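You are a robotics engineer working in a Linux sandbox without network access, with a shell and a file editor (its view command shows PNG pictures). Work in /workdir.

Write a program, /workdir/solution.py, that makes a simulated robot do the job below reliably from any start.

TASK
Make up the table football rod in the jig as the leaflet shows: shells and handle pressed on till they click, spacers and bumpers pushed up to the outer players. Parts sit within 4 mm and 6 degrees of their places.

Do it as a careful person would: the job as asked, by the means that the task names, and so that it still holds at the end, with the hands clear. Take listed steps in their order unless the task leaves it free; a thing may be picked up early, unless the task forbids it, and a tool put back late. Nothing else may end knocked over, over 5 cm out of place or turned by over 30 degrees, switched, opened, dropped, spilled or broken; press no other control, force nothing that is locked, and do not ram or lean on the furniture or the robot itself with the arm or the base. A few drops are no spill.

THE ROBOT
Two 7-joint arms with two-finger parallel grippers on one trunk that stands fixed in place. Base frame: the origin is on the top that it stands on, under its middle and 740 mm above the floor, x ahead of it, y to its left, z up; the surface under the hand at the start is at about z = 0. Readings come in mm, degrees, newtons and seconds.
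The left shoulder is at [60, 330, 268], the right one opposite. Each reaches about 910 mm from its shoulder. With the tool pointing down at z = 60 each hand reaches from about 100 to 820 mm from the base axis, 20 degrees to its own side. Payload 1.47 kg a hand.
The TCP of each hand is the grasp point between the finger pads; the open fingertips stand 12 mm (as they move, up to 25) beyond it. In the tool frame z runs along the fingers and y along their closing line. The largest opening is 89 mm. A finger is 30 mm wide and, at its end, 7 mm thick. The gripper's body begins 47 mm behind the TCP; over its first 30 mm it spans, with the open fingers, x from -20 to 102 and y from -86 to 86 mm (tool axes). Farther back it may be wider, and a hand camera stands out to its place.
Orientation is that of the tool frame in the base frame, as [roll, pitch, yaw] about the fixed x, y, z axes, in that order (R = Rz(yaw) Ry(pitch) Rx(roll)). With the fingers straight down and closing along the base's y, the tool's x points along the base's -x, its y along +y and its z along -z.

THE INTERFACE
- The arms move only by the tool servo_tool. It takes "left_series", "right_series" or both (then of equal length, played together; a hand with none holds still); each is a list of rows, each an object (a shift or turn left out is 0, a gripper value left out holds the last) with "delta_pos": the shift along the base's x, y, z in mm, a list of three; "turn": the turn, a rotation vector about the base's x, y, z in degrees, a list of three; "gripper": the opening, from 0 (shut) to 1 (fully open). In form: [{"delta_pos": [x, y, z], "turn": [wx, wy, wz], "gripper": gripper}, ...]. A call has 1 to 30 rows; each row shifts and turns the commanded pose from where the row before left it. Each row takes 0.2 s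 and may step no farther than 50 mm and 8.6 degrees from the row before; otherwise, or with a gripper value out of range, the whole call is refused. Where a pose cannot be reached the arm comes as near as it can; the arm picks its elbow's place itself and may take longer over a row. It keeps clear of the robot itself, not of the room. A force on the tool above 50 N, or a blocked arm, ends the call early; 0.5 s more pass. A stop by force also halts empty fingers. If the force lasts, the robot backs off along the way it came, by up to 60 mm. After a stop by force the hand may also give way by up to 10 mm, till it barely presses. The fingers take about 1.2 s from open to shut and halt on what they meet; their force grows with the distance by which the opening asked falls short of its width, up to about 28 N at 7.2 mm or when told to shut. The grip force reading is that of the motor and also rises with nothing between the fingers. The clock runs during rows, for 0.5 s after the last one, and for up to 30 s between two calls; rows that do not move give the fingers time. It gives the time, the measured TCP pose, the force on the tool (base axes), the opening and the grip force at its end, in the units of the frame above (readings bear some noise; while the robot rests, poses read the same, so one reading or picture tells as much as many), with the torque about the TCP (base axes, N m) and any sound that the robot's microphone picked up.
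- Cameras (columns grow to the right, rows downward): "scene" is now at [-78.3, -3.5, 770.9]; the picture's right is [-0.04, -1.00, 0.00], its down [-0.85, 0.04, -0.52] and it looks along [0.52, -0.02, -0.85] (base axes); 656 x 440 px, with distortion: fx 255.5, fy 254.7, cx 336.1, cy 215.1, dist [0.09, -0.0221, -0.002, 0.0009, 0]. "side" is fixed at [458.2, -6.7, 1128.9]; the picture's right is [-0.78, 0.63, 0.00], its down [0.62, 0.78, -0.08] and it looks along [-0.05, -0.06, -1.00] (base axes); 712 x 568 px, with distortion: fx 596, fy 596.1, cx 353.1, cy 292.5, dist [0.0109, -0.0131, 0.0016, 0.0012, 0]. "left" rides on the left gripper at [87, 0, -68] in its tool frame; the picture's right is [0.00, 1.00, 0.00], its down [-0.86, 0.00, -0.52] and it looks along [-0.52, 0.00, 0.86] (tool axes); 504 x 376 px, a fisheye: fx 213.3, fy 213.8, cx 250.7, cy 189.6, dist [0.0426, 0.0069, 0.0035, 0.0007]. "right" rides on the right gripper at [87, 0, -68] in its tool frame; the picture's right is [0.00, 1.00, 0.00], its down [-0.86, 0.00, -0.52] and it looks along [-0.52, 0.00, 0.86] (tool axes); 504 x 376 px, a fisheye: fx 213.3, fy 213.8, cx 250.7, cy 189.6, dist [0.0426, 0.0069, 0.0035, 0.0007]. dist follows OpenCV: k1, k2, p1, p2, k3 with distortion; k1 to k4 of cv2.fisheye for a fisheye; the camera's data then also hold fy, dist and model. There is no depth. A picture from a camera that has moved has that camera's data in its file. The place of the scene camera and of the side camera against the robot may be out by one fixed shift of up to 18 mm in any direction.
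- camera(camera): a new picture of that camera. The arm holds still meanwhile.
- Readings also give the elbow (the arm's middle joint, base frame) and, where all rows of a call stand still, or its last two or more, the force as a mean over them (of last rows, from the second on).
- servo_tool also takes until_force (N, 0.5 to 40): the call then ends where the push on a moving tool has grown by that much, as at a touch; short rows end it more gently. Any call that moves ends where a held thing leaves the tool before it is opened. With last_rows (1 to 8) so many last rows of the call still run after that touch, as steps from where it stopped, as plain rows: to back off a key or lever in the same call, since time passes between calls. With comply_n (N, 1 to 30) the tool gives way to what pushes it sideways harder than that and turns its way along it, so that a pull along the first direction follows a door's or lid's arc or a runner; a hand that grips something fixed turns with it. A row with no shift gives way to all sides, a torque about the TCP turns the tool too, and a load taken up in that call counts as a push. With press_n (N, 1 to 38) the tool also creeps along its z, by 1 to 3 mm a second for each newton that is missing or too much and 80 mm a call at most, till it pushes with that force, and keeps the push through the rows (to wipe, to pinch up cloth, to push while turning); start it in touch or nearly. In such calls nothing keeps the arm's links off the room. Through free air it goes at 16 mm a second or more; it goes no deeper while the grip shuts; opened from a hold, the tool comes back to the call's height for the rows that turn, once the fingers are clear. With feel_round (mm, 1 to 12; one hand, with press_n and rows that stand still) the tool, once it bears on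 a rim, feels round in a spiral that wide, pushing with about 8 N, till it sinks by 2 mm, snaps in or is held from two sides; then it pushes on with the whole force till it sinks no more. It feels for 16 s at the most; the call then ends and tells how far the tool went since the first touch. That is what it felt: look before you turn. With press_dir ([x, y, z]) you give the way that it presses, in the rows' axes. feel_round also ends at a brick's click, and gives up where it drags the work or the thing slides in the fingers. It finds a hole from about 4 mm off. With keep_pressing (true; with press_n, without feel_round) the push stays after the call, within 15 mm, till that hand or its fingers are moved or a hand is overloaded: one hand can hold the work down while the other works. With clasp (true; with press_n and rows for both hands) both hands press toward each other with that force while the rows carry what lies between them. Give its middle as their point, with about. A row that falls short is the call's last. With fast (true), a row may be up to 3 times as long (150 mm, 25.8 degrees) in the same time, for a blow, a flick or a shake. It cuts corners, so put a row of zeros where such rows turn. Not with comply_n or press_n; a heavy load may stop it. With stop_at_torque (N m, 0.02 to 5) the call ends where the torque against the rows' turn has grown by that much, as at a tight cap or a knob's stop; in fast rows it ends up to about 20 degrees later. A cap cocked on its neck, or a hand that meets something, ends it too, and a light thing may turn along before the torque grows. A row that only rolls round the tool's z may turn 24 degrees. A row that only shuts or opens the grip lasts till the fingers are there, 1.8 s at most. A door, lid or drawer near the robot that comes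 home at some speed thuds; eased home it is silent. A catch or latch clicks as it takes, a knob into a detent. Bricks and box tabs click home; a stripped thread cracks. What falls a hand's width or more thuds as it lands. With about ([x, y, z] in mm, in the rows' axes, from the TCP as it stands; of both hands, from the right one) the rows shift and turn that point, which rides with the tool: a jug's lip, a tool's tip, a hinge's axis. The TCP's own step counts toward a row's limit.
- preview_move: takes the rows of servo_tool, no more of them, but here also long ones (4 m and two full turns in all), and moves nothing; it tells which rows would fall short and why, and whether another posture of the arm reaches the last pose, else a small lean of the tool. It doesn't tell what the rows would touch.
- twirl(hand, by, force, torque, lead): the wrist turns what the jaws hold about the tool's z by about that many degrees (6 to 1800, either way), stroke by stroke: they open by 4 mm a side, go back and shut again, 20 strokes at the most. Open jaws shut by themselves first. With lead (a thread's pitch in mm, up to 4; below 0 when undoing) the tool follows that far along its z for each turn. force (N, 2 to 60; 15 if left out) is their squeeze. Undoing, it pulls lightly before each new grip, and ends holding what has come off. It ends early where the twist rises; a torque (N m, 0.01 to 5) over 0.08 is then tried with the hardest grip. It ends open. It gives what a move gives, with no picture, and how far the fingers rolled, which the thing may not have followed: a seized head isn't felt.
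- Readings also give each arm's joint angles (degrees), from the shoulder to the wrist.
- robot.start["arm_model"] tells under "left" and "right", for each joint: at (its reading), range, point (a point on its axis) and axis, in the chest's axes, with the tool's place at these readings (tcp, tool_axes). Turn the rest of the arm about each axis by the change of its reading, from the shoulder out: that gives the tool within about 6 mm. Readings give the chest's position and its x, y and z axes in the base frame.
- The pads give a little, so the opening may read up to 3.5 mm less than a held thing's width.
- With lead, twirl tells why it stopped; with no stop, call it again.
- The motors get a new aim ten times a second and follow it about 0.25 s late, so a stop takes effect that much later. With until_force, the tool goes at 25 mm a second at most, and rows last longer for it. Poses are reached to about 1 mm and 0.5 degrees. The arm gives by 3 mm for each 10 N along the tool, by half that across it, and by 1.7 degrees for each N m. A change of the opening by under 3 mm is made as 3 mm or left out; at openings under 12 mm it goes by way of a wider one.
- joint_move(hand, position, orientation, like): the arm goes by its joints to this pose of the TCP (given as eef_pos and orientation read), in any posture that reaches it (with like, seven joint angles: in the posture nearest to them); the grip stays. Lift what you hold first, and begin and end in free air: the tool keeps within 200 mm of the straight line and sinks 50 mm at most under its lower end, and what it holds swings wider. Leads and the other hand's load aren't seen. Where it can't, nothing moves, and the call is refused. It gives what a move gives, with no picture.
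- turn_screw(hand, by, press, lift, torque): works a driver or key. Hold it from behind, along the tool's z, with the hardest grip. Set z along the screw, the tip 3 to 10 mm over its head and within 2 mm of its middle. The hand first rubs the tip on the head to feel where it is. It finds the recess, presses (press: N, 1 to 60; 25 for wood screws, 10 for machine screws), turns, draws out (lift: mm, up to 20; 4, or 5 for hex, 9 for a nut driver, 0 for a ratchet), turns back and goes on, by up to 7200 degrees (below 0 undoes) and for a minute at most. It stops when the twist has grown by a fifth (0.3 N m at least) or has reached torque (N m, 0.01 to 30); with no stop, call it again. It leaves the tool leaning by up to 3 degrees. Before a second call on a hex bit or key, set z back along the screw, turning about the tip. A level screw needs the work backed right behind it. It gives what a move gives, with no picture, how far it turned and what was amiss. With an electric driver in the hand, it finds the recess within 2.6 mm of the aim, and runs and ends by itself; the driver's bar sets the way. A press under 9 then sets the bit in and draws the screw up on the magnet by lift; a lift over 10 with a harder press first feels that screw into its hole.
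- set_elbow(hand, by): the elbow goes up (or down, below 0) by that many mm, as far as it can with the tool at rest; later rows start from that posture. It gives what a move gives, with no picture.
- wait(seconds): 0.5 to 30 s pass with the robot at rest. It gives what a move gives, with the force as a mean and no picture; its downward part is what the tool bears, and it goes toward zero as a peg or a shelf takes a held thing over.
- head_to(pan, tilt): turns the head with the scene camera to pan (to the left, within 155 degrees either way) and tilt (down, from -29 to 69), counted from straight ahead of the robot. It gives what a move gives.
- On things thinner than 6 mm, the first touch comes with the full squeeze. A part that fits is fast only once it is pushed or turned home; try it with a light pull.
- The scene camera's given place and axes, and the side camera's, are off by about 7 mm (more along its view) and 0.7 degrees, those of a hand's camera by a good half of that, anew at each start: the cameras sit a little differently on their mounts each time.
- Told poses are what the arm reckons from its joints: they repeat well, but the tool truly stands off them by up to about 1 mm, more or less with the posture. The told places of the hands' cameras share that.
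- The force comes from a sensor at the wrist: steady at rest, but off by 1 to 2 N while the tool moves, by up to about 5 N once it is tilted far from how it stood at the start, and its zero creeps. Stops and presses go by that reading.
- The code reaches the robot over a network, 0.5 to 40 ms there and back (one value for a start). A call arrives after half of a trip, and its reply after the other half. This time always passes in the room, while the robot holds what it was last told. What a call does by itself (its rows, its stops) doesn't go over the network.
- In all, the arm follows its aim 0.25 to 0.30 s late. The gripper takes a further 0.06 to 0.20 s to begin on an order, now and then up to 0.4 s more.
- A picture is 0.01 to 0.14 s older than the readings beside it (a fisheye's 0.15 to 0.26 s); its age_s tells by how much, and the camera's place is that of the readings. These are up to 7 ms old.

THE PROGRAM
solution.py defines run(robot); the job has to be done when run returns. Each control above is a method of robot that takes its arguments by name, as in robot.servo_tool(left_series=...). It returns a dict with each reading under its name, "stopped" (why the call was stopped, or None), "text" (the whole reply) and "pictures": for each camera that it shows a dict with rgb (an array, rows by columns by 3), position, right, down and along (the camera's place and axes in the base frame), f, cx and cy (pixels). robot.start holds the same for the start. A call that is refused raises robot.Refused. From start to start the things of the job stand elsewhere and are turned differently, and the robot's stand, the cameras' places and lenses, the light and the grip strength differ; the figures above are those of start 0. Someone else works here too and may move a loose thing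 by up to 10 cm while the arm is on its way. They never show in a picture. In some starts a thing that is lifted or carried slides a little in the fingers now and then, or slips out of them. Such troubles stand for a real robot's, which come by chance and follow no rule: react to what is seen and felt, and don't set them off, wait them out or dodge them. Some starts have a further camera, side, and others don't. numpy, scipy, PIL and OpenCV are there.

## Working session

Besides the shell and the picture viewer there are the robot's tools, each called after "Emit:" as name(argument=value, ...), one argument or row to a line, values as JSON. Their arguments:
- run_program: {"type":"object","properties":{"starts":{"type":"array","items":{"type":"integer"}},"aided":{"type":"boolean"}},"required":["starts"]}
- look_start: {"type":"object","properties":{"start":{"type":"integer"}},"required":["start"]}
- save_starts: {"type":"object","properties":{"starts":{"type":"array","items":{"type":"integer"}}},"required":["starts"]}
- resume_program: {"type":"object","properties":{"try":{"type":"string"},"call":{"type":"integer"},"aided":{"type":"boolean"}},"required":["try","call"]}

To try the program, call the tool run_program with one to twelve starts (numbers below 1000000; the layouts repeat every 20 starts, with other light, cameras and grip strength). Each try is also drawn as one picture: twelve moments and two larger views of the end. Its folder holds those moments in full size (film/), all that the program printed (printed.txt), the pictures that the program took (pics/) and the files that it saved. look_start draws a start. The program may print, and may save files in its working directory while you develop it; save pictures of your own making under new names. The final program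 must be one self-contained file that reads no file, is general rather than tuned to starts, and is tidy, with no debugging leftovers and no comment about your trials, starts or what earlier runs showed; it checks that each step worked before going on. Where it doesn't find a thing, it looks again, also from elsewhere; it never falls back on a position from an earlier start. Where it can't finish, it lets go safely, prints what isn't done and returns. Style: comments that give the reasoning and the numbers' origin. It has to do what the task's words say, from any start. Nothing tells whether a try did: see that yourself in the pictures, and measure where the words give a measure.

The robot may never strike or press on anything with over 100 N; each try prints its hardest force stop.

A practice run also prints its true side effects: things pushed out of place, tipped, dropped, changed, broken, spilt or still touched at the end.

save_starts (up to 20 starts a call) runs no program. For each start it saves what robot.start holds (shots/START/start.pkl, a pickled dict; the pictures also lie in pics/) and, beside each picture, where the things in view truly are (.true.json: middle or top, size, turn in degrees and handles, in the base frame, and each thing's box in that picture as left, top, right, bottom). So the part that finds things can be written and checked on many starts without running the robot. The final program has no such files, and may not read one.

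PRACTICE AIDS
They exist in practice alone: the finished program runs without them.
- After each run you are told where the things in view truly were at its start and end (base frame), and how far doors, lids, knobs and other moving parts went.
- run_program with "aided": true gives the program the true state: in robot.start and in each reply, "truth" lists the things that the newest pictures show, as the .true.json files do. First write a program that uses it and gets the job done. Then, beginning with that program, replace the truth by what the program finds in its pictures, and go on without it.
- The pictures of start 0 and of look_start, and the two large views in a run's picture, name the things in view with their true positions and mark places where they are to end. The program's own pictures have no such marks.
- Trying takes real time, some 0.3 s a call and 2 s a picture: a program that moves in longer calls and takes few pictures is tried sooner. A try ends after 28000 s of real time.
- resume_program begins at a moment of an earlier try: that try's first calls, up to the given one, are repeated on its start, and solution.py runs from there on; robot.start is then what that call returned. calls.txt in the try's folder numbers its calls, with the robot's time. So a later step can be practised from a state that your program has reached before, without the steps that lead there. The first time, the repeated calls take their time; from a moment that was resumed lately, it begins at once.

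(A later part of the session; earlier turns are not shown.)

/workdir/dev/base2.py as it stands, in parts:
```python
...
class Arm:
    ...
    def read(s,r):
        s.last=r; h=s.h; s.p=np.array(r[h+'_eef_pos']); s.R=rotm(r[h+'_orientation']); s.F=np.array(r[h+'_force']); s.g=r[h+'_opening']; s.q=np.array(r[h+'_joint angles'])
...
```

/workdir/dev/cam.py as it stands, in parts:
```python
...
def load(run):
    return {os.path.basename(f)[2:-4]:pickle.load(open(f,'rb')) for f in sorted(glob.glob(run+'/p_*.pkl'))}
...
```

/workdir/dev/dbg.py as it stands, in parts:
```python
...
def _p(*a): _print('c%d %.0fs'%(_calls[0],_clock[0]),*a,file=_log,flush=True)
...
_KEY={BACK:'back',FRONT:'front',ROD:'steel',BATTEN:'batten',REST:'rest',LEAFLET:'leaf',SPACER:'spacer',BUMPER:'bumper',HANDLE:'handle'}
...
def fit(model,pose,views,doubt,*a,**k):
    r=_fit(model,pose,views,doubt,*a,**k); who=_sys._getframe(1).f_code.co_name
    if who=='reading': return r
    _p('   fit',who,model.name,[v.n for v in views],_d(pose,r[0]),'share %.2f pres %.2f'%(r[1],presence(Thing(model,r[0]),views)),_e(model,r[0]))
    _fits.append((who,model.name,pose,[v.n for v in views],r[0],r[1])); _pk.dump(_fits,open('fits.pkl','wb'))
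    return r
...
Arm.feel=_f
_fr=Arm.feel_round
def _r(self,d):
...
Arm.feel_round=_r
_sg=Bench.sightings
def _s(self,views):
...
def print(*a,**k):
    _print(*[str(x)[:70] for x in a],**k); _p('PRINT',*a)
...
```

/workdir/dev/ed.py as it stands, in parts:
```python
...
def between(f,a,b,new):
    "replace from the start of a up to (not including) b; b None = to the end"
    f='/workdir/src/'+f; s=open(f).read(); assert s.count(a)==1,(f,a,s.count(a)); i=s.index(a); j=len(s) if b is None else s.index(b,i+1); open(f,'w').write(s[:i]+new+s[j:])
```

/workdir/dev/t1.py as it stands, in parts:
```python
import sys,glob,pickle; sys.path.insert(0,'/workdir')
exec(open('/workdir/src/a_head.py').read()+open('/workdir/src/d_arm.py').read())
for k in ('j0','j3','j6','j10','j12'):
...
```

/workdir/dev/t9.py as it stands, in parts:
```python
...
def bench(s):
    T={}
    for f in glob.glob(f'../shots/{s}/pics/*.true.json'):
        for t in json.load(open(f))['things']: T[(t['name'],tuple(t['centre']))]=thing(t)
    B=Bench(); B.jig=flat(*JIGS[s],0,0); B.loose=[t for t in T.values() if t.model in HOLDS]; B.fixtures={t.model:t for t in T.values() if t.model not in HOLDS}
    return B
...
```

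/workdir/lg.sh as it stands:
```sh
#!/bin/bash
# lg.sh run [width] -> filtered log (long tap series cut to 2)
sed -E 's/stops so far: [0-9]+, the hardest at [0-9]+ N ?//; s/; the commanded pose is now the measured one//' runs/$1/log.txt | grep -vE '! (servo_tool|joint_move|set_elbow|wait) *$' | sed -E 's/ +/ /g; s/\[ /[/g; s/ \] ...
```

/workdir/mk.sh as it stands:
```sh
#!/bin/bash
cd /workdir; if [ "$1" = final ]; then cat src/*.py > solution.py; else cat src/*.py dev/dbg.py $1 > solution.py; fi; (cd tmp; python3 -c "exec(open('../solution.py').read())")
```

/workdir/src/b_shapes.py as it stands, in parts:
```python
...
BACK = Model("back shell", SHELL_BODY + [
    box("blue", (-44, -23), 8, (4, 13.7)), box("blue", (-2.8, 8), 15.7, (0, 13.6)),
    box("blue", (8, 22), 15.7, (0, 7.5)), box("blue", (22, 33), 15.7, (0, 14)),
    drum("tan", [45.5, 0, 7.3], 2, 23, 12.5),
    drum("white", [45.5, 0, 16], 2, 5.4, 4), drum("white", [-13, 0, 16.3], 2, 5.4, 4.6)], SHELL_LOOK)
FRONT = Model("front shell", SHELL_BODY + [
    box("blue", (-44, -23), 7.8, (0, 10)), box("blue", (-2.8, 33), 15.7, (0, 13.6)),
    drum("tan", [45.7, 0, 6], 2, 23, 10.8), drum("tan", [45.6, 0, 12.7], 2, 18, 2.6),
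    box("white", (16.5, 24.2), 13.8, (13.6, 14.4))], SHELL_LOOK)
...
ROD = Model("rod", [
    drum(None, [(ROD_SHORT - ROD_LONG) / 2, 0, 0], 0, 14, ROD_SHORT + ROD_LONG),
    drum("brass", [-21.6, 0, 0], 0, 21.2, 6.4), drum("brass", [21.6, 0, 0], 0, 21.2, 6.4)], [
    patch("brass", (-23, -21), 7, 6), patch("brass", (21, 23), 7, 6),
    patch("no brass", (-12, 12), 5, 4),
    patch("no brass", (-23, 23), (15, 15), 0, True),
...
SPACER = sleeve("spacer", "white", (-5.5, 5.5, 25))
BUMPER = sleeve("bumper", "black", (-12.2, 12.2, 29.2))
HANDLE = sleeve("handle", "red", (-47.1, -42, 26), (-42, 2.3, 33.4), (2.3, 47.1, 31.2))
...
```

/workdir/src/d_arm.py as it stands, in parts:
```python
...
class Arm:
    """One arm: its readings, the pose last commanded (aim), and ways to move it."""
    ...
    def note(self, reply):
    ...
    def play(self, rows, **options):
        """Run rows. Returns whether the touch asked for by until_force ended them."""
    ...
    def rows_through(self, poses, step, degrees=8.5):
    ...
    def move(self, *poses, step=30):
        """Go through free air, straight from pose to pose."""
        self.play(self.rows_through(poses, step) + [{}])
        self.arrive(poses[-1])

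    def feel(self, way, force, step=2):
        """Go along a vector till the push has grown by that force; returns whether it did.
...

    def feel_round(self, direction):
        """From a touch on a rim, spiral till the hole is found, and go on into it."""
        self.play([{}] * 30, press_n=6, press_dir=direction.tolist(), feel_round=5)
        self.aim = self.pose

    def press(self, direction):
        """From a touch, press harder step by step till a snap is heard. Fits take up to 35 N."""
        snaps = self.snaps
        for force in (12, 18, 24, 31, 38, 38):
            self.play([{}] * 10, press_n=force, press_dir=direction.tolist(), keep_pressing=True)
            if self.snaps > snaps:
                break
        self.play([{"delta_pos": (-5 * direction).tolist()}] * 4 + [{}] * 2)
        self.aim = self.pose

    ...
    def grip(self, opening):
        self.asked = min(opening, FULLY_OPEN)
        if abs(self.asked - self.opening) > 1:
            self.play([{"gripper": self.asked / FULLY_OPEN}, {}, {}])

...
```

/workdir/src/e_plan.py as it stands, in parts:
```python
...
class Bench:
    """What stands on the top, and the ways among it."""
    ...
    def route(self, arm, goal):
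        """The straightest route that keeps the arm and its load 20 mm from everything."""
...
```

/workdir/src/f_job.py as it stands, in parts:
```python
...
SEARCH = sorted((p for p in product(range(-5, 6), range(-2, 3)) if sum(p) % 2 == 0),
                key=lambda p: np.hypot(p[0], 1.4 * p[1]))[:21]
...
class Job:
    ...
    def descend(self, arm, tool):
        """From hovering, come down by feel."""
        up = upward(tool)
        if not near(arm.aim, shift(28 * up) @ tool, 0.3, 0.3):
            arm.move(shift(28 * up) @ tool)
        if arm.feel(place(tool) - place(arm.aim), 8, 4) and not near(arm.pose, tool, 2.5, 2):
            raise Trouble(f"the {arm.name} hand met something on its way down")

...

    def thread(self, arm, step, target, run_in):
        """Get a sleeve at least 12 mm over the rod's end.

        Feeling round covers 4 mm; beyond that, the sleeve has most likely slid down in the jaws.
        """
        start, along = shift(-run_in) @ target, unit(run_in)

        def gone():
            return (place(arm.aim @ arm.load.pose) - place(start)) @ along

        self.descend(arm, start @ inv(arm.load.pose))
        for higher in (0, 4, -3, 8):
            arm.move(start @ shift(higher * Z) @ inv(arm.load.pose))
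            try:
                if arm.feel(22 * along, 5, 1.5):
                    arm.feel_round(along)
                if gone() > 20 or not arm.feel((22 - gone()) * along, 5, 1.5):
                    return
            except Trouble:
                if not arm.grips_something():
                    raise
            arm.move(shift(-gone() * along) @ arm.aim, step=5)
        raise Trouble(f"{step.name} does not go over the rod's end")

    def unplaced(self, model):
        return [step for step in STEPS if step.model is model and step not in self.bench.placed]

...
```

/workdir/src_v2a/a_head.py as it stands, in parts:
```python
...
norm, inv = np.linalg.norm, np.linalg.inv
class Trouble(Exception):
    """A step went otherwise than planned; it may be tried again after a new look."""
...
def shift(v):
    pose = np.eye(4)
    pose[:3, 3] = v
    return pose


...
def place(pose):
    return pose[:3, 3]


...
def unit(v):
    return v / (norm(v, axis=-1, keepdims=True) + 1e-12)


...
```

```bash
cd /workdir; for r in 21 27 28 31; do echo == $r; ./lg.sh 022_start$r 260 | grep -B5 -A1 -E "fell short of its aim"; done
```

```text
== 21
c438 fit locate bumper [71] [7 0.2 0 0 0 0.2] share 0.93 pres 0.98 err [0.2 -0.4 0] 89.3 tilt 90
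c445 fit see_load bumper [72] [-0.1 0 -0.1 0 0 0] share 0.96 pres 0.97 err [-0.3 -0.5 -0] 88.0 tilt 90
c448 feel thread l [0 -22 0] -> True went [-0.3 -14.7 0.1] at [204.8 152.7 52.5] F [0 -0.5 -1.2] g 29.5
c449 ! servo_tool the left tool went since the first touch: [2.7, -1.7, 10.7] 6
c449 round l went [2.9 -55.3 10] F [0.8 7 -2.5] g 29.5
c451 PRINT Setback: the left hand fell short of its aim.
c459 feel push l [0 -12 0] -> True went [0.1 -6.8 -0.9] at [205.1 128.1 55.3] F [0.2 1.3 0.1] g 17.5
== 27
c360 fit locate bumper [57] [-0.4 -1.2 -0.1 0 0 0.1] share 0.81 pres 0.98 err [0.7 -0.5 -0.1] 87.3 tilt 90
c367 fit see_load bumper [58] [-0.1 0 0.1 0 0 -0] share 0.83 pres 0.95 err [0.5 -0.3 0] -84.7 tilt 90
c370 feel thread l [0 -22 0] -> True went [0.5 -14.2 0.1] at [255.5 153.5 52.2] F [1.3 0 -0.6] g 29.0
c371 ! servo_tool the left tool went since the first touch: [0.2, -1.8, 10.0] 6
c371 round l went [0 -55.4 10.1] F [0.4 6.5 -1.3] g 29.7
c373 PRINT Setback: the left hand fell short of its aim.
c382 feel push l [0 -12 0] -> True went [0.2 -6.7 -0.2] at [255.2 127.9 56] F [1 0.8 -0.2] g 17.5
== 28
c439 fit locate bumper [72] [6.5 0.4 0.1 0 0 0.1] share 0.92 pres 0.98 err [0.7 0.1 0.1] 89.9 tilt 90
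c446 fit see_load bumper [73] [0 0 -4 0 0 0] share 0.92 pres 0.97 err [0.6 -0.6 -0.1] 87.8 tilt 89
c450 feel thread l [-0.1 -22 0] -> True went [-0.5 -14.4 -0.2] at [205.7 153.8 55.6] F [-0.3 0.1 0] g 28.5
c451 ! servo_tool the left tool went since the first touch: [0.6, -1.8, 12.9] 6
c451 round l went [0.5 -55.7 12.2] F [-1.1 6 -2.6] g 28.9
c453 PRINT Setback: the left hand fell short of its aim.
c461 feel push l [0 -12 0] -> True went [0 -6.5 0.1] at [206.1 128.3 56.3] F [0.2 1.3 0.5] g 17.9
== 31
c461 fit locate bumper [80] [-1.5 -1.4 0 0 0 0.1] share 0.78 pres 0.99 err [-0.3 0.1 0] 89.5 tilt 90
c468 fit see_load bumper [81] [-0.1 0 0.3 0 0 0] share 0.88 pres 0.97 err [0.4 -0.7 0.7] 87.2 tilt 90
c471 feel thread r [0 -22 0] -> True went [0.1 -15 -0.6] at [254.7 152.5 51.5] F [0.9 -0.4 -0.2] g 29.2
c472 ! servo_tool the right tool went since the first touch: [-2.7, -0.4, 5.9] 6
c472 round r went [-2 -53.7 6.7] F [5.1 5.9 1.3] g 29.6
c474 PRINT Setback: the right hand fell short of its aim.
c485 feel push l [0 -12 0] -> True went [1.1 -6.7 0] at [256.6 128.1 56.2] F [-0.4 0.2 0.9] g 18.4
```

```bash
cd /workdir; grep -hE "feel thread|round " runs/022_start*/log.txt | sed -E 's/ +/ /g' | grep -vE "\-> False" | cut -c1-200 | head -40; grep -c "feel thread" runs/022_start*/log.txt | tr '\n' ' '
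```

```text
c448 844s feel thread l [ -0. -22. 0.] -> True went [ -0.3 -14.7 0.1] at [204.8 152.7 52.5] F [ 0. -0.5 -1.2] g 29.5
c449 862s round l went [ 2.9 -55.3 10. ] F [ 0.8 7. -2.5] g 29.5
c478 909s feel thread r [ 0. 22. 0.] -> True went [-0.1 13.6 0.1] at [ 209.7 -400.2 51.5] F [-0.4 -0.9 0.6] g 29.2
c479 921s round r went [-0.3 65.7 -0.2] F [-0.3 -1.3 0.7] g 29.5
c383 746s feel thread l [ -0. -22. 0.] -> True went [ -0.6 -14.4 -0.5] at [207. 203.6 52.1] F [ 0. 0.6 -0.1] g 29.2
c384 765s round l went [ 2.1 -55.5 12. ] F [ 0.1 6.3 -2.4] g 29.6
c412 813s feel thread r [ 0. 22. 0.] -> True went [-0.3 15.1 -0.2] at [ 209.1 -347.2 51.3] F [-0.2 0.2 0.4] g 29.2
c413 825s round r went [-0.2 61.4 0. ] F [0. 0.1 0.4] g 29.6
c358 663s feel thread l [ -0. -22. 0.] -> True went [ -0.4 -13.2 0.3] at [257.7 253.8 52.4] F [-0.2 0.3 0.1] g 29.2
c359 672s round l went [ -0.3 -51. -0.5] F [-0.4 0.6 -0.1] g 29.5
c386 715s feel thread r [ 0. 22. 0.] -> True went [-0.6 15.1 -0. ] at [ 256.5 -297.9 51.5] F [ 0.1 -0.4 0.2] g 29.2
c387 728s round r went [ 0.9 73.7 0. ] F [-0.3 -0.1 0.2] g 29.5
c370 705s feel thread l [ -0. -22. 0.] -> True went [ 0.5 -14.2 0.1] at [255.5 153.5 52.2] F [ 1.3 0. -0.6] g 29.0
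c371 726s round l went [ 0. -55.4 10.1] F [ 0.4 6.5 -1.3] g 29.7
c401 773s feel thread r [ 0. 22. 0.] -> True went [ 0.3 13.3 0.2] at [ 257.8 -399.4 52.2] F [ 0.3 -0.3 -1.2] g 29.0
c402 783s round r went [-0.8 46.2 -0.7] F [ 0.6 0.4 -0.8] g 29.7
c450 876s feel thread l [ -0.1 -22. 0. ] -> True went [ -0.5 -14.4 -0.2] at [205.7 153.8 55.6] F [-0.3 0.1 0. ] g 28.5
c451 894s round l went [ 0.5 -55.7 12.2] F [-1.1 6. -2.6] g 28.9
c480 942s feel thread r [ 0.1 22. 0. ] -> True went [-0.2 13.9 -0.8] at [ 209.6 -399.3 50.9] F [-0.1 -0.9 -0.5] g 28.9
c481 955s round r went [ 0.2 60.5 0.2] F [-0.7 -1.3 -0.1] g 29.6
c399 745s feel thread r [-0. 22. 0.] -> True went [ 0.3 15.1 0.2] at [ 257.6 -448.7 52.1] F [-0.3 -0.2 0.2] g 29.1
c400 757s round r went [-1. 79.6 -0.7] F [-0.2 -0.1 0.2] g 29.4
c385 734s feel thread r [ 0. 22. 0.] -> True went [ 0.1 14.6 -0.1] at [ 209.5 -398.7 51. ] F [ 0.5 -0.1 0.1] g 29.2
c386 746s round r went [ 0.3 64.9 -0.6] F [0.7 0.1 0.3] g 29.6
c423 799s feel thread l [ 0. -22. 0.] -> True went [ -0.6 -12.8 0.7] at [254.8 154.9 52.8] F [-0.5 1.1 0.7] g 26.4
c424 808s round l went [ 0.9 -55.6 -0.1] F [0. 0.7 0.3] g 29.6
c427 815s feel thread l [ 0. -22. 0.] -> True went [ -0.1 -12.7 -0. ] at [255.3 155. 56.1] F [-0.5 0.8 0.5] g 29.6
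c428 826s round l went [ 1.4 -55.6 -3.5] F [-0.5 0.8 0.5] g 29.6
c431 834s feel thread l [ 0. -22. 0.] -> True went [ -0.4 -12.6 -0.3] at [255. 155.1 48.8] F [-0.8 0.5 0.8] g 29.6
c432 851s round l went [-0.5 -0.5 5.6] F [3.2 6. 0.3] g 29.6
c433 852s feel thread l [ 0. -9. 0.] -> True went [-0.2 -0.3 -0.9] at [254.3 154.3 53.5] F [-0.6 -0.4 0.5] g 29.6
c436 857s feel thread l [ 0. -22. 0.] -> True went [ -0.4 -12.3 0.4] at [255. 155.4 60.5] F [-0.3 0.6 0.6] g 29.6
c437 874s round l went [-2. -0.5 5.2] F [4.3 6.5 0. ] g 29.6
c438 875s feel thread l [ 0. -9.2 0. ] -> True went [-0.6 0.1 -0.8] at [252.4 155. 64.9] F [0.1 1.1 0.4] g 29.6
c471 946s feel thread r [ 0. -22. 0.] -> True went [ 0.1 -15. -0.6] at [254.7 152.5 51.5] F [ 0.9 -0.4 -0.2] g 29.2
c472 967s round r went [ -2. -53.7 6.7] F [5.1 5.9 1.3] g 29.6
c503 1024s feel thread r [-0. 22. 0.] -> True went [-0.3 14. -0.2] at [ 256.9 -399.2 51.8] F [ 1.3 -1.8 -1.3] g 29.2
c504 1033s round r went [-0.4 45.9 -0.6] F [ 1.4 -1.1 -0.2] g 29.6
c349 665s feel thread l [ -0. -22. 0.] -> True went [ 0.5 -14.7 -0.3] at [258. 253.2 50.7] F [-0.1 -0.5 -0.5] g 29.0
c350 689s round l went [ 1.5 -55. 11.1] F [ 0.3 5.3 -2.9] g 29.7
runs/022_start21/log.txt:5 runs/022_start22/log.txt:5 runs/022_start23/log.txt:5 runs/022_start25/log.txt:5 runs/022_start27/log.txt:5 runs/022_start28/log.txt:5 runs/022_start29/log.txt:5 runs/022_start30/log.txt:5 runs/022_start31/log.txt:11 runs/022_start32/log.txt:5 runs/022_start33/log.txt:5 runs/022_start34/log.txt:5 
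```

```bash
cd /workdir; grep -E "^c4(1[0-9]|2[0-9]|3[0-9]|4[0-9]|5[0-9]) " runs/022_start31/log.txt | sed -E 's/ +/ /g' | cut -c1-330
```

```text
c410 779s TAKE left bumper cost 21 w 30 [442.4 -3.2 25. ] tw -94/0 -> [254.6 100.9 38. ] tw -90/0
c413 784s fit locate bumper [75] [-0.1 -1.9 0.2 -0. 0. 0.1] share 0.85 pres 0.99 err [0.4 0. 0.2] 89.7 tilt 90
c420 794s fit see_load bumper [76] [-0. 0.1 -0.2 -0. -0. -0. ] share 1.00 pres 0.96 err [ 1. -0.3 0.5] 89.4 tilt 90
c423 799s feel thread l [ 0. -22. 0.] -> True went [ -0.6 -12.8 0.7] at [254.8 154.9 52.8] F [-0.5 1.1 0.7] g 26.4
c424 808s ! servo_tool the left tool went since the first touch: [0.9, -55.5, -0.3] stopped in row 30 (left hand): it sank and bears again, or is held from two sides; the commanded pose is now the measured one 6
c424 808s round l went [ 0.9 -55.6 -0.1] F [0. 0.7 0.3] g 29.6
c427 815s feel thread l [ 0. -22. 0.] -> True went [ -0.1 -12.7 -0. ] at [255.3 155. 56.1] F [-0.5 0.8 0.5] g 29.6
c428 826s ! servo_tool the left tool went since the first touch: [1.3, -55.5, -3.6] stopped in row 30 (left hand): it sank and bears again, or is held from two sides; the commanded pose is now the measured one 6
c428 826s round l went [ 1.4 -55.6 -3.5] F [-0.5 0.8 0.5] g 29.6
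c431 834s feel thread l [ 0. -22. 0.] -> True went [ -0.4 -12.6 -0.3] at [255. 155.1 48.8] F [-0.8 0.5 0.8] g 29.6
c432 851s ! servo_tool the left tool went since the first touch: [-0.7, -0.4, 5.5] 6
c432 851s round l went [-0.5 -0.5 5.6] F [3.2 6. 0.3] g 29.6
c433 852s feel thread l [ 0. -9. 0.] -> True went [-0.2 -0.3 -0.9] at [254.3 154.3 53.5] F [-0.6 -0.4 0.5] g 29.6
c436 857s feel thread l [ 0. -22. 0.] -> True went [ -0.4 -12.3 0.4] at [255. 155.4 60.5] F [-0.3 0.6 0.6] g 29.6
c437 874s ! servo_tool the left tool went since the first touch: [-1.8, -0.3, 5.2] 6
c437 874s round l went [-2. -0.5 5.2] F [4.3 6.5 0. ] g 29.6
c438 875s feel thread l [ 0. -9.2 0. ] -> True went [-0.6 0.1 -0.8] at [252.4 155. 64.9] F [0.1 1.1 0.4] g 29.6
c439 876s PRINT Setback: the left bumper does not go over the rod's end.
c443 885s feel set_down l [ -0. -0. -30.] -> True went [ 0.2 -0.2 -25.6] at [445.5 -3.2 38.7] F [-1. -0.2 1. ] g 29.6
c453 903s STUDY bumper [77, 78, 79] [445.4 -3. 25. ] -> bu [445. -2.7 24.5] up [ 0. -0. 1.] err [ 1. 0.3 -0.5] 88.8 tilt 90
c457 922s TAKE right bumper cost 28 w 30 [445. -2.7 25. ] tw -94/0 -> [254.6 100.9 38. ] tw -90/0
```

```bash
cd /workdir; sed -n 419,424p runs/022_start31/calls.txt; cat > solution.py <<'EOF'
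import numpy as np
np.set_printoptions(precision=1,suppress=True,linewidth=200)
def run(robot):
    S={}; f=open('log.txt','w')
    def do(rows,**k):
        r=robot.servo_tool(left_series=rows,**k); S['p']=np.array(r['left_eef_pos']); S['r']=r
        if r['stopped']: S['c']=S['p'].copy()
        elif 'c' in S: S['c']=S['c']+sum(np.array(x.get('delta_pos',[0,0,0.])) for x in rows)
        return r
    def go(p):
        d=p-S['c']; n=int(np.linalg.norm(d)/8)+1; do([{'delta_pos':list(d/n)}]*n+[{}])
    def T(): return [(t['name'][:6],np.array(t['centre']),t['yaw'],t['tilt']) for t in S['r']['truth'] if 'steel' in t['name'] or ('bumper' in t['name'] and t['centre'][2]>30)]
    do([{}]); S['c']=S['p'].copy(); p0=np.round(S['p']); print(p0,T(),file=f)
    for F,R in ((12,3),(5,1)):
        for dz in range(R,-R-1,-1):
            o=[]
            for dx in range(-R,R+1):
                b=p0+[dx,0,dz]; go(b); q=S['p']-p0
                r=do([{'delta_pos':[0,-1.5,0]}]*15,until_force=F)
                o.append('%4.1f,%4.1f:%s%4.1f'%(q[0],q[2],'X' if r['stopped'] else ' ',p0[1]-S['p'][1]))
                go(np.array([S['c'][0],p0[1],S['c'][2]]))
            print(F,*o,file=f,flush=True); print('     ',T(),S['r']['left_opening'],file=f,flush=True)
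EOF
```

```text
419 793.8 s servo_tool
420 793.8 s camera
421 795.9 s servo_tool
422 796.9 s servo_tool
423 799.4 s servo_tool
424 808.1 s servo_tool
```

Emit:
resume_program(
  try="022_start31",
  call=422,
  aided=true,
)

```text
start 31: the program ran to its end; ended at 1047 s after 175 calls; force stops 0; side effects: rod bumper is still touched; picture: runs/023_start31/film.png
truly, at the start (base frame, mm): player back shell middle [403.0, 352.0, 10.0], turned 0.0 degrees; player back shell middle [219.0, 186.0, 10.0], turned -36.0 degrees; player back shell middle [477.0, 184.0, 10.0], turned -97.0 degrees; steel rod middle [352.0, -82.0, 30.0], turned -1.0 degrees; nylon spacer middle [448.0, 52.0, 22.0], turned 86.0 degrees; rubber bumper middle [444.0, -3.0, 25.0], turned 86.0 degrees; nylon spacer middle [429.0, -222.0, 22.0], turned 86.0 degrees; rubber bumper middle [425.0, -277.0, 25.0], turned 86.0 degrees; player front shell middle [181.0, -397.0, 7.0], turned 133.0 degrees; player front shell middle [454.0, -506.0, 7.0], turned -89.0 degrees; player front shell middle [437.0, -591.0, 7.0], turned -88.0 degrees; rod handle middle [437.0, -114.0, 27.0], turned -94.0 degrees; leaflet middle [634.0, -234.0, 133.0], turned -96.0 degrees; rod rest middle [353.0, -79.0, 16.0], turned -91.0 degrees; grooved batten middle [437.0, -112.0, 6.0], turned -94.0 degrees
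truly, at the end (base frame, mm): player back shell middle [240.0, 60.0, 34.0], turned -90.0 degrees; player back shell middle [240.0, -91.0, 34.0], turned -90.0 degrees; player back shell middle [241.0, -240.0, 34.0], turned -90.0 degrees; steel rod middle [255.0, -125.0, 38.0], turned 0.0 degrees; nylon spacer middle [254.0, 83.0, 37.0], turned 0.0 degrees; rubber bumper middle [257.0, 187.0, 14.0], turned -179.0 degrees; nylon spacer middle [256.0, -267.0, 37.0], turned -180.0 degrees; rubber bumper middle [425.0, -277.0, 25.0], turned -4.0 degrees; player front shell middle [241.0, -240.0, 45.0], turned -90.0 degrees; player front shell middle [239.0, 60.0, 45.0], turned -90.0 degrees; player front shell middle [240.0, -91.0, 45.0], turned -90.0 degrees; rod handle middle [437.0, -114.0, 27.0], turned -94.0 degrees; rod rest middle [352.0, -79.0, 16.0], turned -91.0 degrees; grooved batten middle [437.0, -112.0, 6.0], turned -94.0 degrees
```

```bash
cd /workdir; ./mk.sh; sed -E 's/array//g; s/ +/ /g' runs/023_start31/log.txt | cut -c1-200
```

```text
[255. 167. 53.] [('steel ', ([ 255., -121., 38.]), 0.0, 90), ('rubber', ([255., 168., 38.]), -180.0, 90)]
12 -3.2, 3.3:X12.0 -1.5, 3.5:X12.1 -0.4, 3.0:X12.0 0.0, 3.3:X12.1 1.0, 3.5:X11.9 2.6, 3.9:X12.2 2.6, 3.9:X11.9
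 [('steel ', ([ 255., -125., 38.]), 0.0, 90), ('rubber', ([257., 167., 41.]), 175.0, 90)] 26.4
12 -3.2, 1.9:X11.8 -1.8, 1.9:X11.8 -0.3, 2.0:X14.2 0.1, 2.4:X11.9 0.7, 1.4:X11.7 2.2, 2.3:X12.0 3.0, 1.6:X11.9
 [('steel ', ([ 255., -125., 38.]), 0.0, 90), ('rubber', ([258., 167., 41.]), 158.0, 90)] 29.6
12 -2.1, 0.9:X12.8 -2.6, 1.2:X13.0 -0.7, 1.6:X12.0 -0.1, 0.3: 22.4 1.4, 0.7:X 9.2 2.0, 0.7:X 9.0 2.6, 1.7:X 9.3
 [('steel ', ([ 255., -125., 38.]), 0.0, 90)] 0.0
12 -2.8, 0.0:X 9.5 -2.6,-0.2:X 2.5 -0.5,-0.2:X 4.2 0.5,-0.3:X 2.4 0.1,-0.2:X 9.3 2.4,-0.1:X 4.2 2.7,-0.2:X 4.3
 [('steel ', ([ 255., -125., 38.]), 0.0, 90)] 0.0
12 -0.5,-0.4:X 6.1 -1.2,-0.8:X 2.3 -1.3,-1.0:X 2.7 0.3,-1.1:X 2.8 2.4,-0.8:X 3.9 2.4,-0.3:X 2.0 3.5,-0.5:X 7.1
 [('steel ', ([ 255., -125., 38.]), 0.0, 90)] 0.0
12 -0.8,-0.1:X 2.5 -0.8,-0.1:X 2.3 -0.9,-0.9:X 2.6 0.6,-0.3:X 2.2 2.9,-1.0:X 2.9 2.3,-0.7:X 6.6 4.2, 0.1:X 4.9
 [('steel ', ([ 255., -125., 38.]), 0.0, 90)] 0.0
12 -0.2,-0.2:X 4.1 -2.0,-0.9:X 6.4 0.0,-0.2:X10.2 1.2,-0.2:X 8.7 1.8,-0.3:X 9.9 1.9,-1.0:X 8.1 3.1,-1.1:X10.2
 [('steel ', ([ 255., -125., 38.]), 0.0, 90)] 0.0
5 -0.1,-0.3:X 2.1 -1.3,-0.2:X10.2 0.6, 1.7:X10.3
 [('steel ', ([ 255., -125., 38.]), 0.0, 90)] 0.0
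5 -1.1, 0.3:X10.4 -0.9, 0.0:X10.1 1.4, 0.4:X10.2
 [('steel ', ([ 255., -125., 38.]), 0.0, 90)] 0.0
5 -1.0,-0.6:X10.1 -0.2,-0.5:X10.1 1.1,-0.4:X10.2
 [('steel ', ([ 255., -125., 38.]), 0.0, 90)] 0.0
```

```bash
cd /workdir/dev; cat > _e.py <<'EOF'
from ed import *
between('d_arm.py','    def feel_round(self, direction):','    def press(self, direction):','')
between('f_job.py','    def thread(self, arm, step, target, run_in):','    def unplaced(','''    def thread(self, arm, step, target, run_in):
        """Get a sleeve 12 mm over the rod's end, by taps too light to turn it in the jaws.

        A bumper resists briefly as the rod enters it, so only a second touch means a miss.
        """
        start = shift(-run_in) @ target
        self.descend(arm, start @ inv(arm.load.pose))
        for dz, dy in SEARCH:
            before = start @ shift([0, dy, -dz]) @ inv(arm.load.pose)
            goal = place(before) + 22 * unit(run_in)
            arm.move(before)
            try:
                if not all(arm.feel(goal - place(arm.aim), 5, 1.5) for _ in range(2)):
                    return
            except Trouble:
                arm.move(before)
                raise
        arm.move(before)
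        raise Trouble(f"{step.name} does not go over the rod's end")

''')
s=open('dbg.py').read()
i=s.index('_fr=Arm.feel_round'); j=s.index('_sg=Bench.sightings'); s=s[:i]+s[j:]
s=s.replace("who=_sys._getframe(1).f_code.co_name\n    if r or","who=_sys._getframe(1).f_code.co_name.replace('<genexpr>','thread')\n    if r or")
open('dbg.py','w').write(s)
EOF
python3 _e.py; cd ..; ./mk.sh
for r in 21 28 34; do echo == $r; ./lg.sh 022_start$r 200 | grep -B3 -A8 -E "PRINT Setback: stopped"; done
```

```text
== 21
c193 fit locate front [38] [-1.4 1.1 0.1 0 -0.3 0.3] share 0.93 pres 0.76 err [0.7 0.5 0.3] 0.1 tilt 0
c199 ! servo_tool stopped in row 3 (right hand): the held thing left the tool
c199 openings 88.8 0.0
c199 PRINT Setback: stopped in row 3 (right hand): the held thing left the tool.
c209 STUDY front [39, 40, 41] [490.8 -448.1 25.6] -> fr [492.2 -444.8 0.3] up [0 0 1] err [0 1 0.5] 0.3 tilt 0
c214 fit inspect back [42, 43] [1.3 -0.6 0.4 0.1 -0.5 0.3] share 0.83 pres 0.73 err [0.4 -0.9 -0.1] 0.3 tilt 0
c222 fit inspect back [44, 45] [1.2 0 0.8 0 -1.2 -0.3] share 0.88 pres 0.73 err [0.3 0.7 0.3] -0.4 tilt 0
c227 fit inspect back [46, 47] [-0.8 0.1 0.6 0 -1 -0.3] share 0.89 pres 0.77 err [-0.5 0.8 0.1] -0.4 tilt 0
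c230 TAKE right rod cost 14 w 14 [319.9 -92.4 30] tw 88/0 -> [205.4 -90.3 38] tw 90/0
c233 fit locate rod [48] [0.7 -0.1 0 0 0 -0.1] share 0.94 pres 0.89 err [0.8 -0.3 -0] 0.1 tilt 90
c241 feel lay r [0 0 -24] -> True went [0.1 -0.3 -20.2] at [205.4 -136.5 50.1] F [0 0.2 -2.6] g 13.5
c248 fit inspect rod [49, 50] [0 0.4 -0.1 0 0 -0.1] share 0.66 pres 0.68 err [-0.1 0.2 -0.1] -0.2 tilt 90
== 28
c196 fit locate front [42] [1.8 1.4 0.2 0 -0.1 1.6] share 0.86 pres 0.69 err [-0.2 0.4 0.4] 0.2 tilt 0
c200 ! servo_tool stopped in row 5 (right hand): the held thing left the tool
c200 openings 88.5 0.0
c200 PRINT Setback: stopped in row 5 (right hand): the held thing left the tool.
c210 STUDY front [43, 44, 45] [424.7 -558.4 35.5] -> fr [425.3 -563 0.2] up [0 0 1] err [-0.7 0.7 0.4] 0.2 tilt 0
c215 fit inspect back [46, 47] [-0.4 -0.2 0.9 0.1 -0.1 0] share 0.82 pres 0.72 err [-0.3 0.7 0.4] 0.1 tilt 0
c221 fit inspect back [48, 49] [-0.1 0.4 0.1 0 -0.7 -0.1] share 0.88 pres 0.76 err [-0.3 -0.6 -0.4] -0.0 tilt 0
c225 fit inspect back [50, 51] [1.3 -0.1 0.6 0 -0.7 -0] share 0.87 pres 0.76 err [-0.2 0.8 0.1] 0.1 tilt 0
c228 TAKE right front cost 17 w 25.6 [425.3 -563 0] tw -2/0 -> [425.5 -551.1 0] tw -90/0
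c231 fit locate front [52] [1.2 0 0.3 0 -0.1 1.8] share 0.85 pres 0.68 err [-0.8 0.6 0.5] 0.3 tilt 0
c239 feel set_down r [0 0 -30] -> True went [-0.1 -0.7 -24.9] at [425.4 -572.1 28.4] F [-0.3 0.1 0.6] g 25.8
c244 TAKE right rod cost 14 w 14 [311.1 -90.1 30] tw 90/0 -> [205.3 -90.2 38] tw 90/0
== 34
c271 fit locate front [49] [-1.8 0 -0.1 0 -0.1 -0.1] share 0.99 pres 0.80 err [0.6 -0.7 0.1] -0.1 tilt 0
c276 ! servo_tool stopped in row 8 (right hand): the held thing left the tool
c276 openings 0.0 0.0
c276 PRINT Setback: stopped in row 8 (right hand): the held thing left the tool.
c287 STUDY front [50, 51, 52] [304.1 -264.5 38] -> fr [319.2 -308.5 -0.4] up [0 0 1] err [1.1 -0.8 -0.2] 0.2 tilt 0
c290 TAKE right front cost 16 w 25.6 [319.2 -308.5 0] tw -36/0 -> [239.6 -139.6 38] tw -0/0
c293 fit locate front [53] [-1.4 1.8 0.1 0 -0.1 -1] share 0.97 pres 0.78 err [0.8 -0.7 0.3] -0.1 tilt 0
c298 feel take r [20 0 0] -> False went [19.9 -0.4 -0.1] at [321.7 -296.7 29.6] F [0.4 0.2 0.3] g 25.9
c302 fit see_load front [54] [-0.5 -0.1 -2 0 2.7 -0.2] share 0.89 pres 0.71 err [-0.3 -0.1 -0.8] 0.0 tilt 2
c304 feel lay r [0 0 -16] -> True went [0.5 -0.6 -11.4] at [218.7 -140 67.4] F [0.3 -0.4 1.2] g 25.9
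c311 fit inspect front [55, 56] [0.8 -0.5 1.5 0.1 -1.4 0.1] share 0.88 pres 0.77 err [0.8 0.1 0.7] 0.1 tilt 1
c316 feel push r [0 0 -12.6] -> True went [0.7 0 -5.3] at [256.8 -139.5 78.2] F [0.5 -0.1 0.9] g 0.0
```

```bash
cd /workdir; for f in runs/0[0-2]*/log.txt; do awk -v f=$(dirname $f | cut -c6-) '/TAKE/{t=$0; c0=substr($1,2)} /! .*left the tool/{split(t,a," "); print f, a[4], a[5], "calls after take:", substr($1,2)-c0, $5,$6,$7,$8}' $f; done | sort | uniq | head -50; for f in runs/02[12]*/log.txt; do grep -H "does not lie where" $f | cut -c6-16,24-; done
```

```text
012_start15 right back calls after take: 20 stopped in row 5
014_start1 left back calls after take: 10 stopped in row 5
014_start10 left back calls after take: 10 stopped in row 6
014_start12 right front calls after take: 11 stopped in row 11
014_start15 left back calls after take: 10 stopped in row 5
014_start15 left back calls after take: 11 heard: thud stopped in
014_start15 right front calls after take: 9 stopped in row 5
014_start3 left back calls after take: 10 stopped in row 5
014_start3 left back calls after take: 11 stopped in row 13
014_start3 right handle calls after take: 9 heard: pop, thud, thud
014_start9 left back calls after take: 9 stopped in row 5
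021_start26 left back calls after take: 7 stopped in row 5
021_start36 right front calls after take: 6 stopped in row 5
022_start21 right front calls after take: 9 stopped in row 3
022_start28 right front calls after take: 8 stopped in row 5
022_start34 right front calls after take: 9 stopped in row 8
021_start26t:c108 186s PRINT Setback: a back shell does not lie where it did.
022_start28t:c103 204s PRINT Setback: a back shell does not lie where it did.
022_start31t:c164 293s PRINT Setback: a front shell does not lie where it did.
```

```bash
cd /workdir; cat > dev/drop.py <<'EOF'

# ---- practice only: let parts fall on purpose, to test the recovery
_rng=[None]; _todo=[]
_hover=Job.hover
def _hv(self,arm,tool,height=28):
    if _rng[0] is None:
        _rng[0]=np.random.default_rng(int(abs(sum(arm.robot.start['left_eef_pos']))*10+arm.robot.start['pictures']['left']['f']*100))
        _todo.extend([SPACER,BUMPER,HANDLE]+[[BACK,FRONT,ROD][_rng[0].integers(3)]])
    if arm.load and arm.load.model in _todo and _sys._getframe(1).f_code.co_name=='bring' and _rng[0].random()<1/len(self.unplaced(arm.load.model)):
        _todo.remove(arm.load.model)
        rows=arm.rows_through(self.bench.route(arm,shift(height*Z)@tool),35)
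        k=0 if _rng[0].random()<.3 else int(_rng[0].integers(len(rows)))
        rows=[dict(r) for r in rows[:k+3]] if k else [{},{},{}]
        rows[k]['gripper']=(arm.opening+9)/89
        _p('DROP',arm.load.model.name,'row',k)
        arm.note(arm.robot.servo_tool(**{arm.name+'_series':rows[-30:]})); arm.aim=arm.pose
        arm.play([{}]*3); arm.grip(0); arm.play([{}]*5)
        _p('  truth',[(np.array(x['centre']),x['yaw'],x['tilt']) for x in _truth[0] if _KEY[arm.load.model] in x['name']],'hand',place(arm.pose))
        raise Trouble('dropped on purpose')
    _hover(self,arm,tool,height)
Job.hover=_hv
def print(*a,**k): _p('PRINT',*a); (_print(*a) if not str(a[0]).startswith('Setback') else 0)
EOF
./mk.sh dev/drop.py
```

```text
(no output)
```

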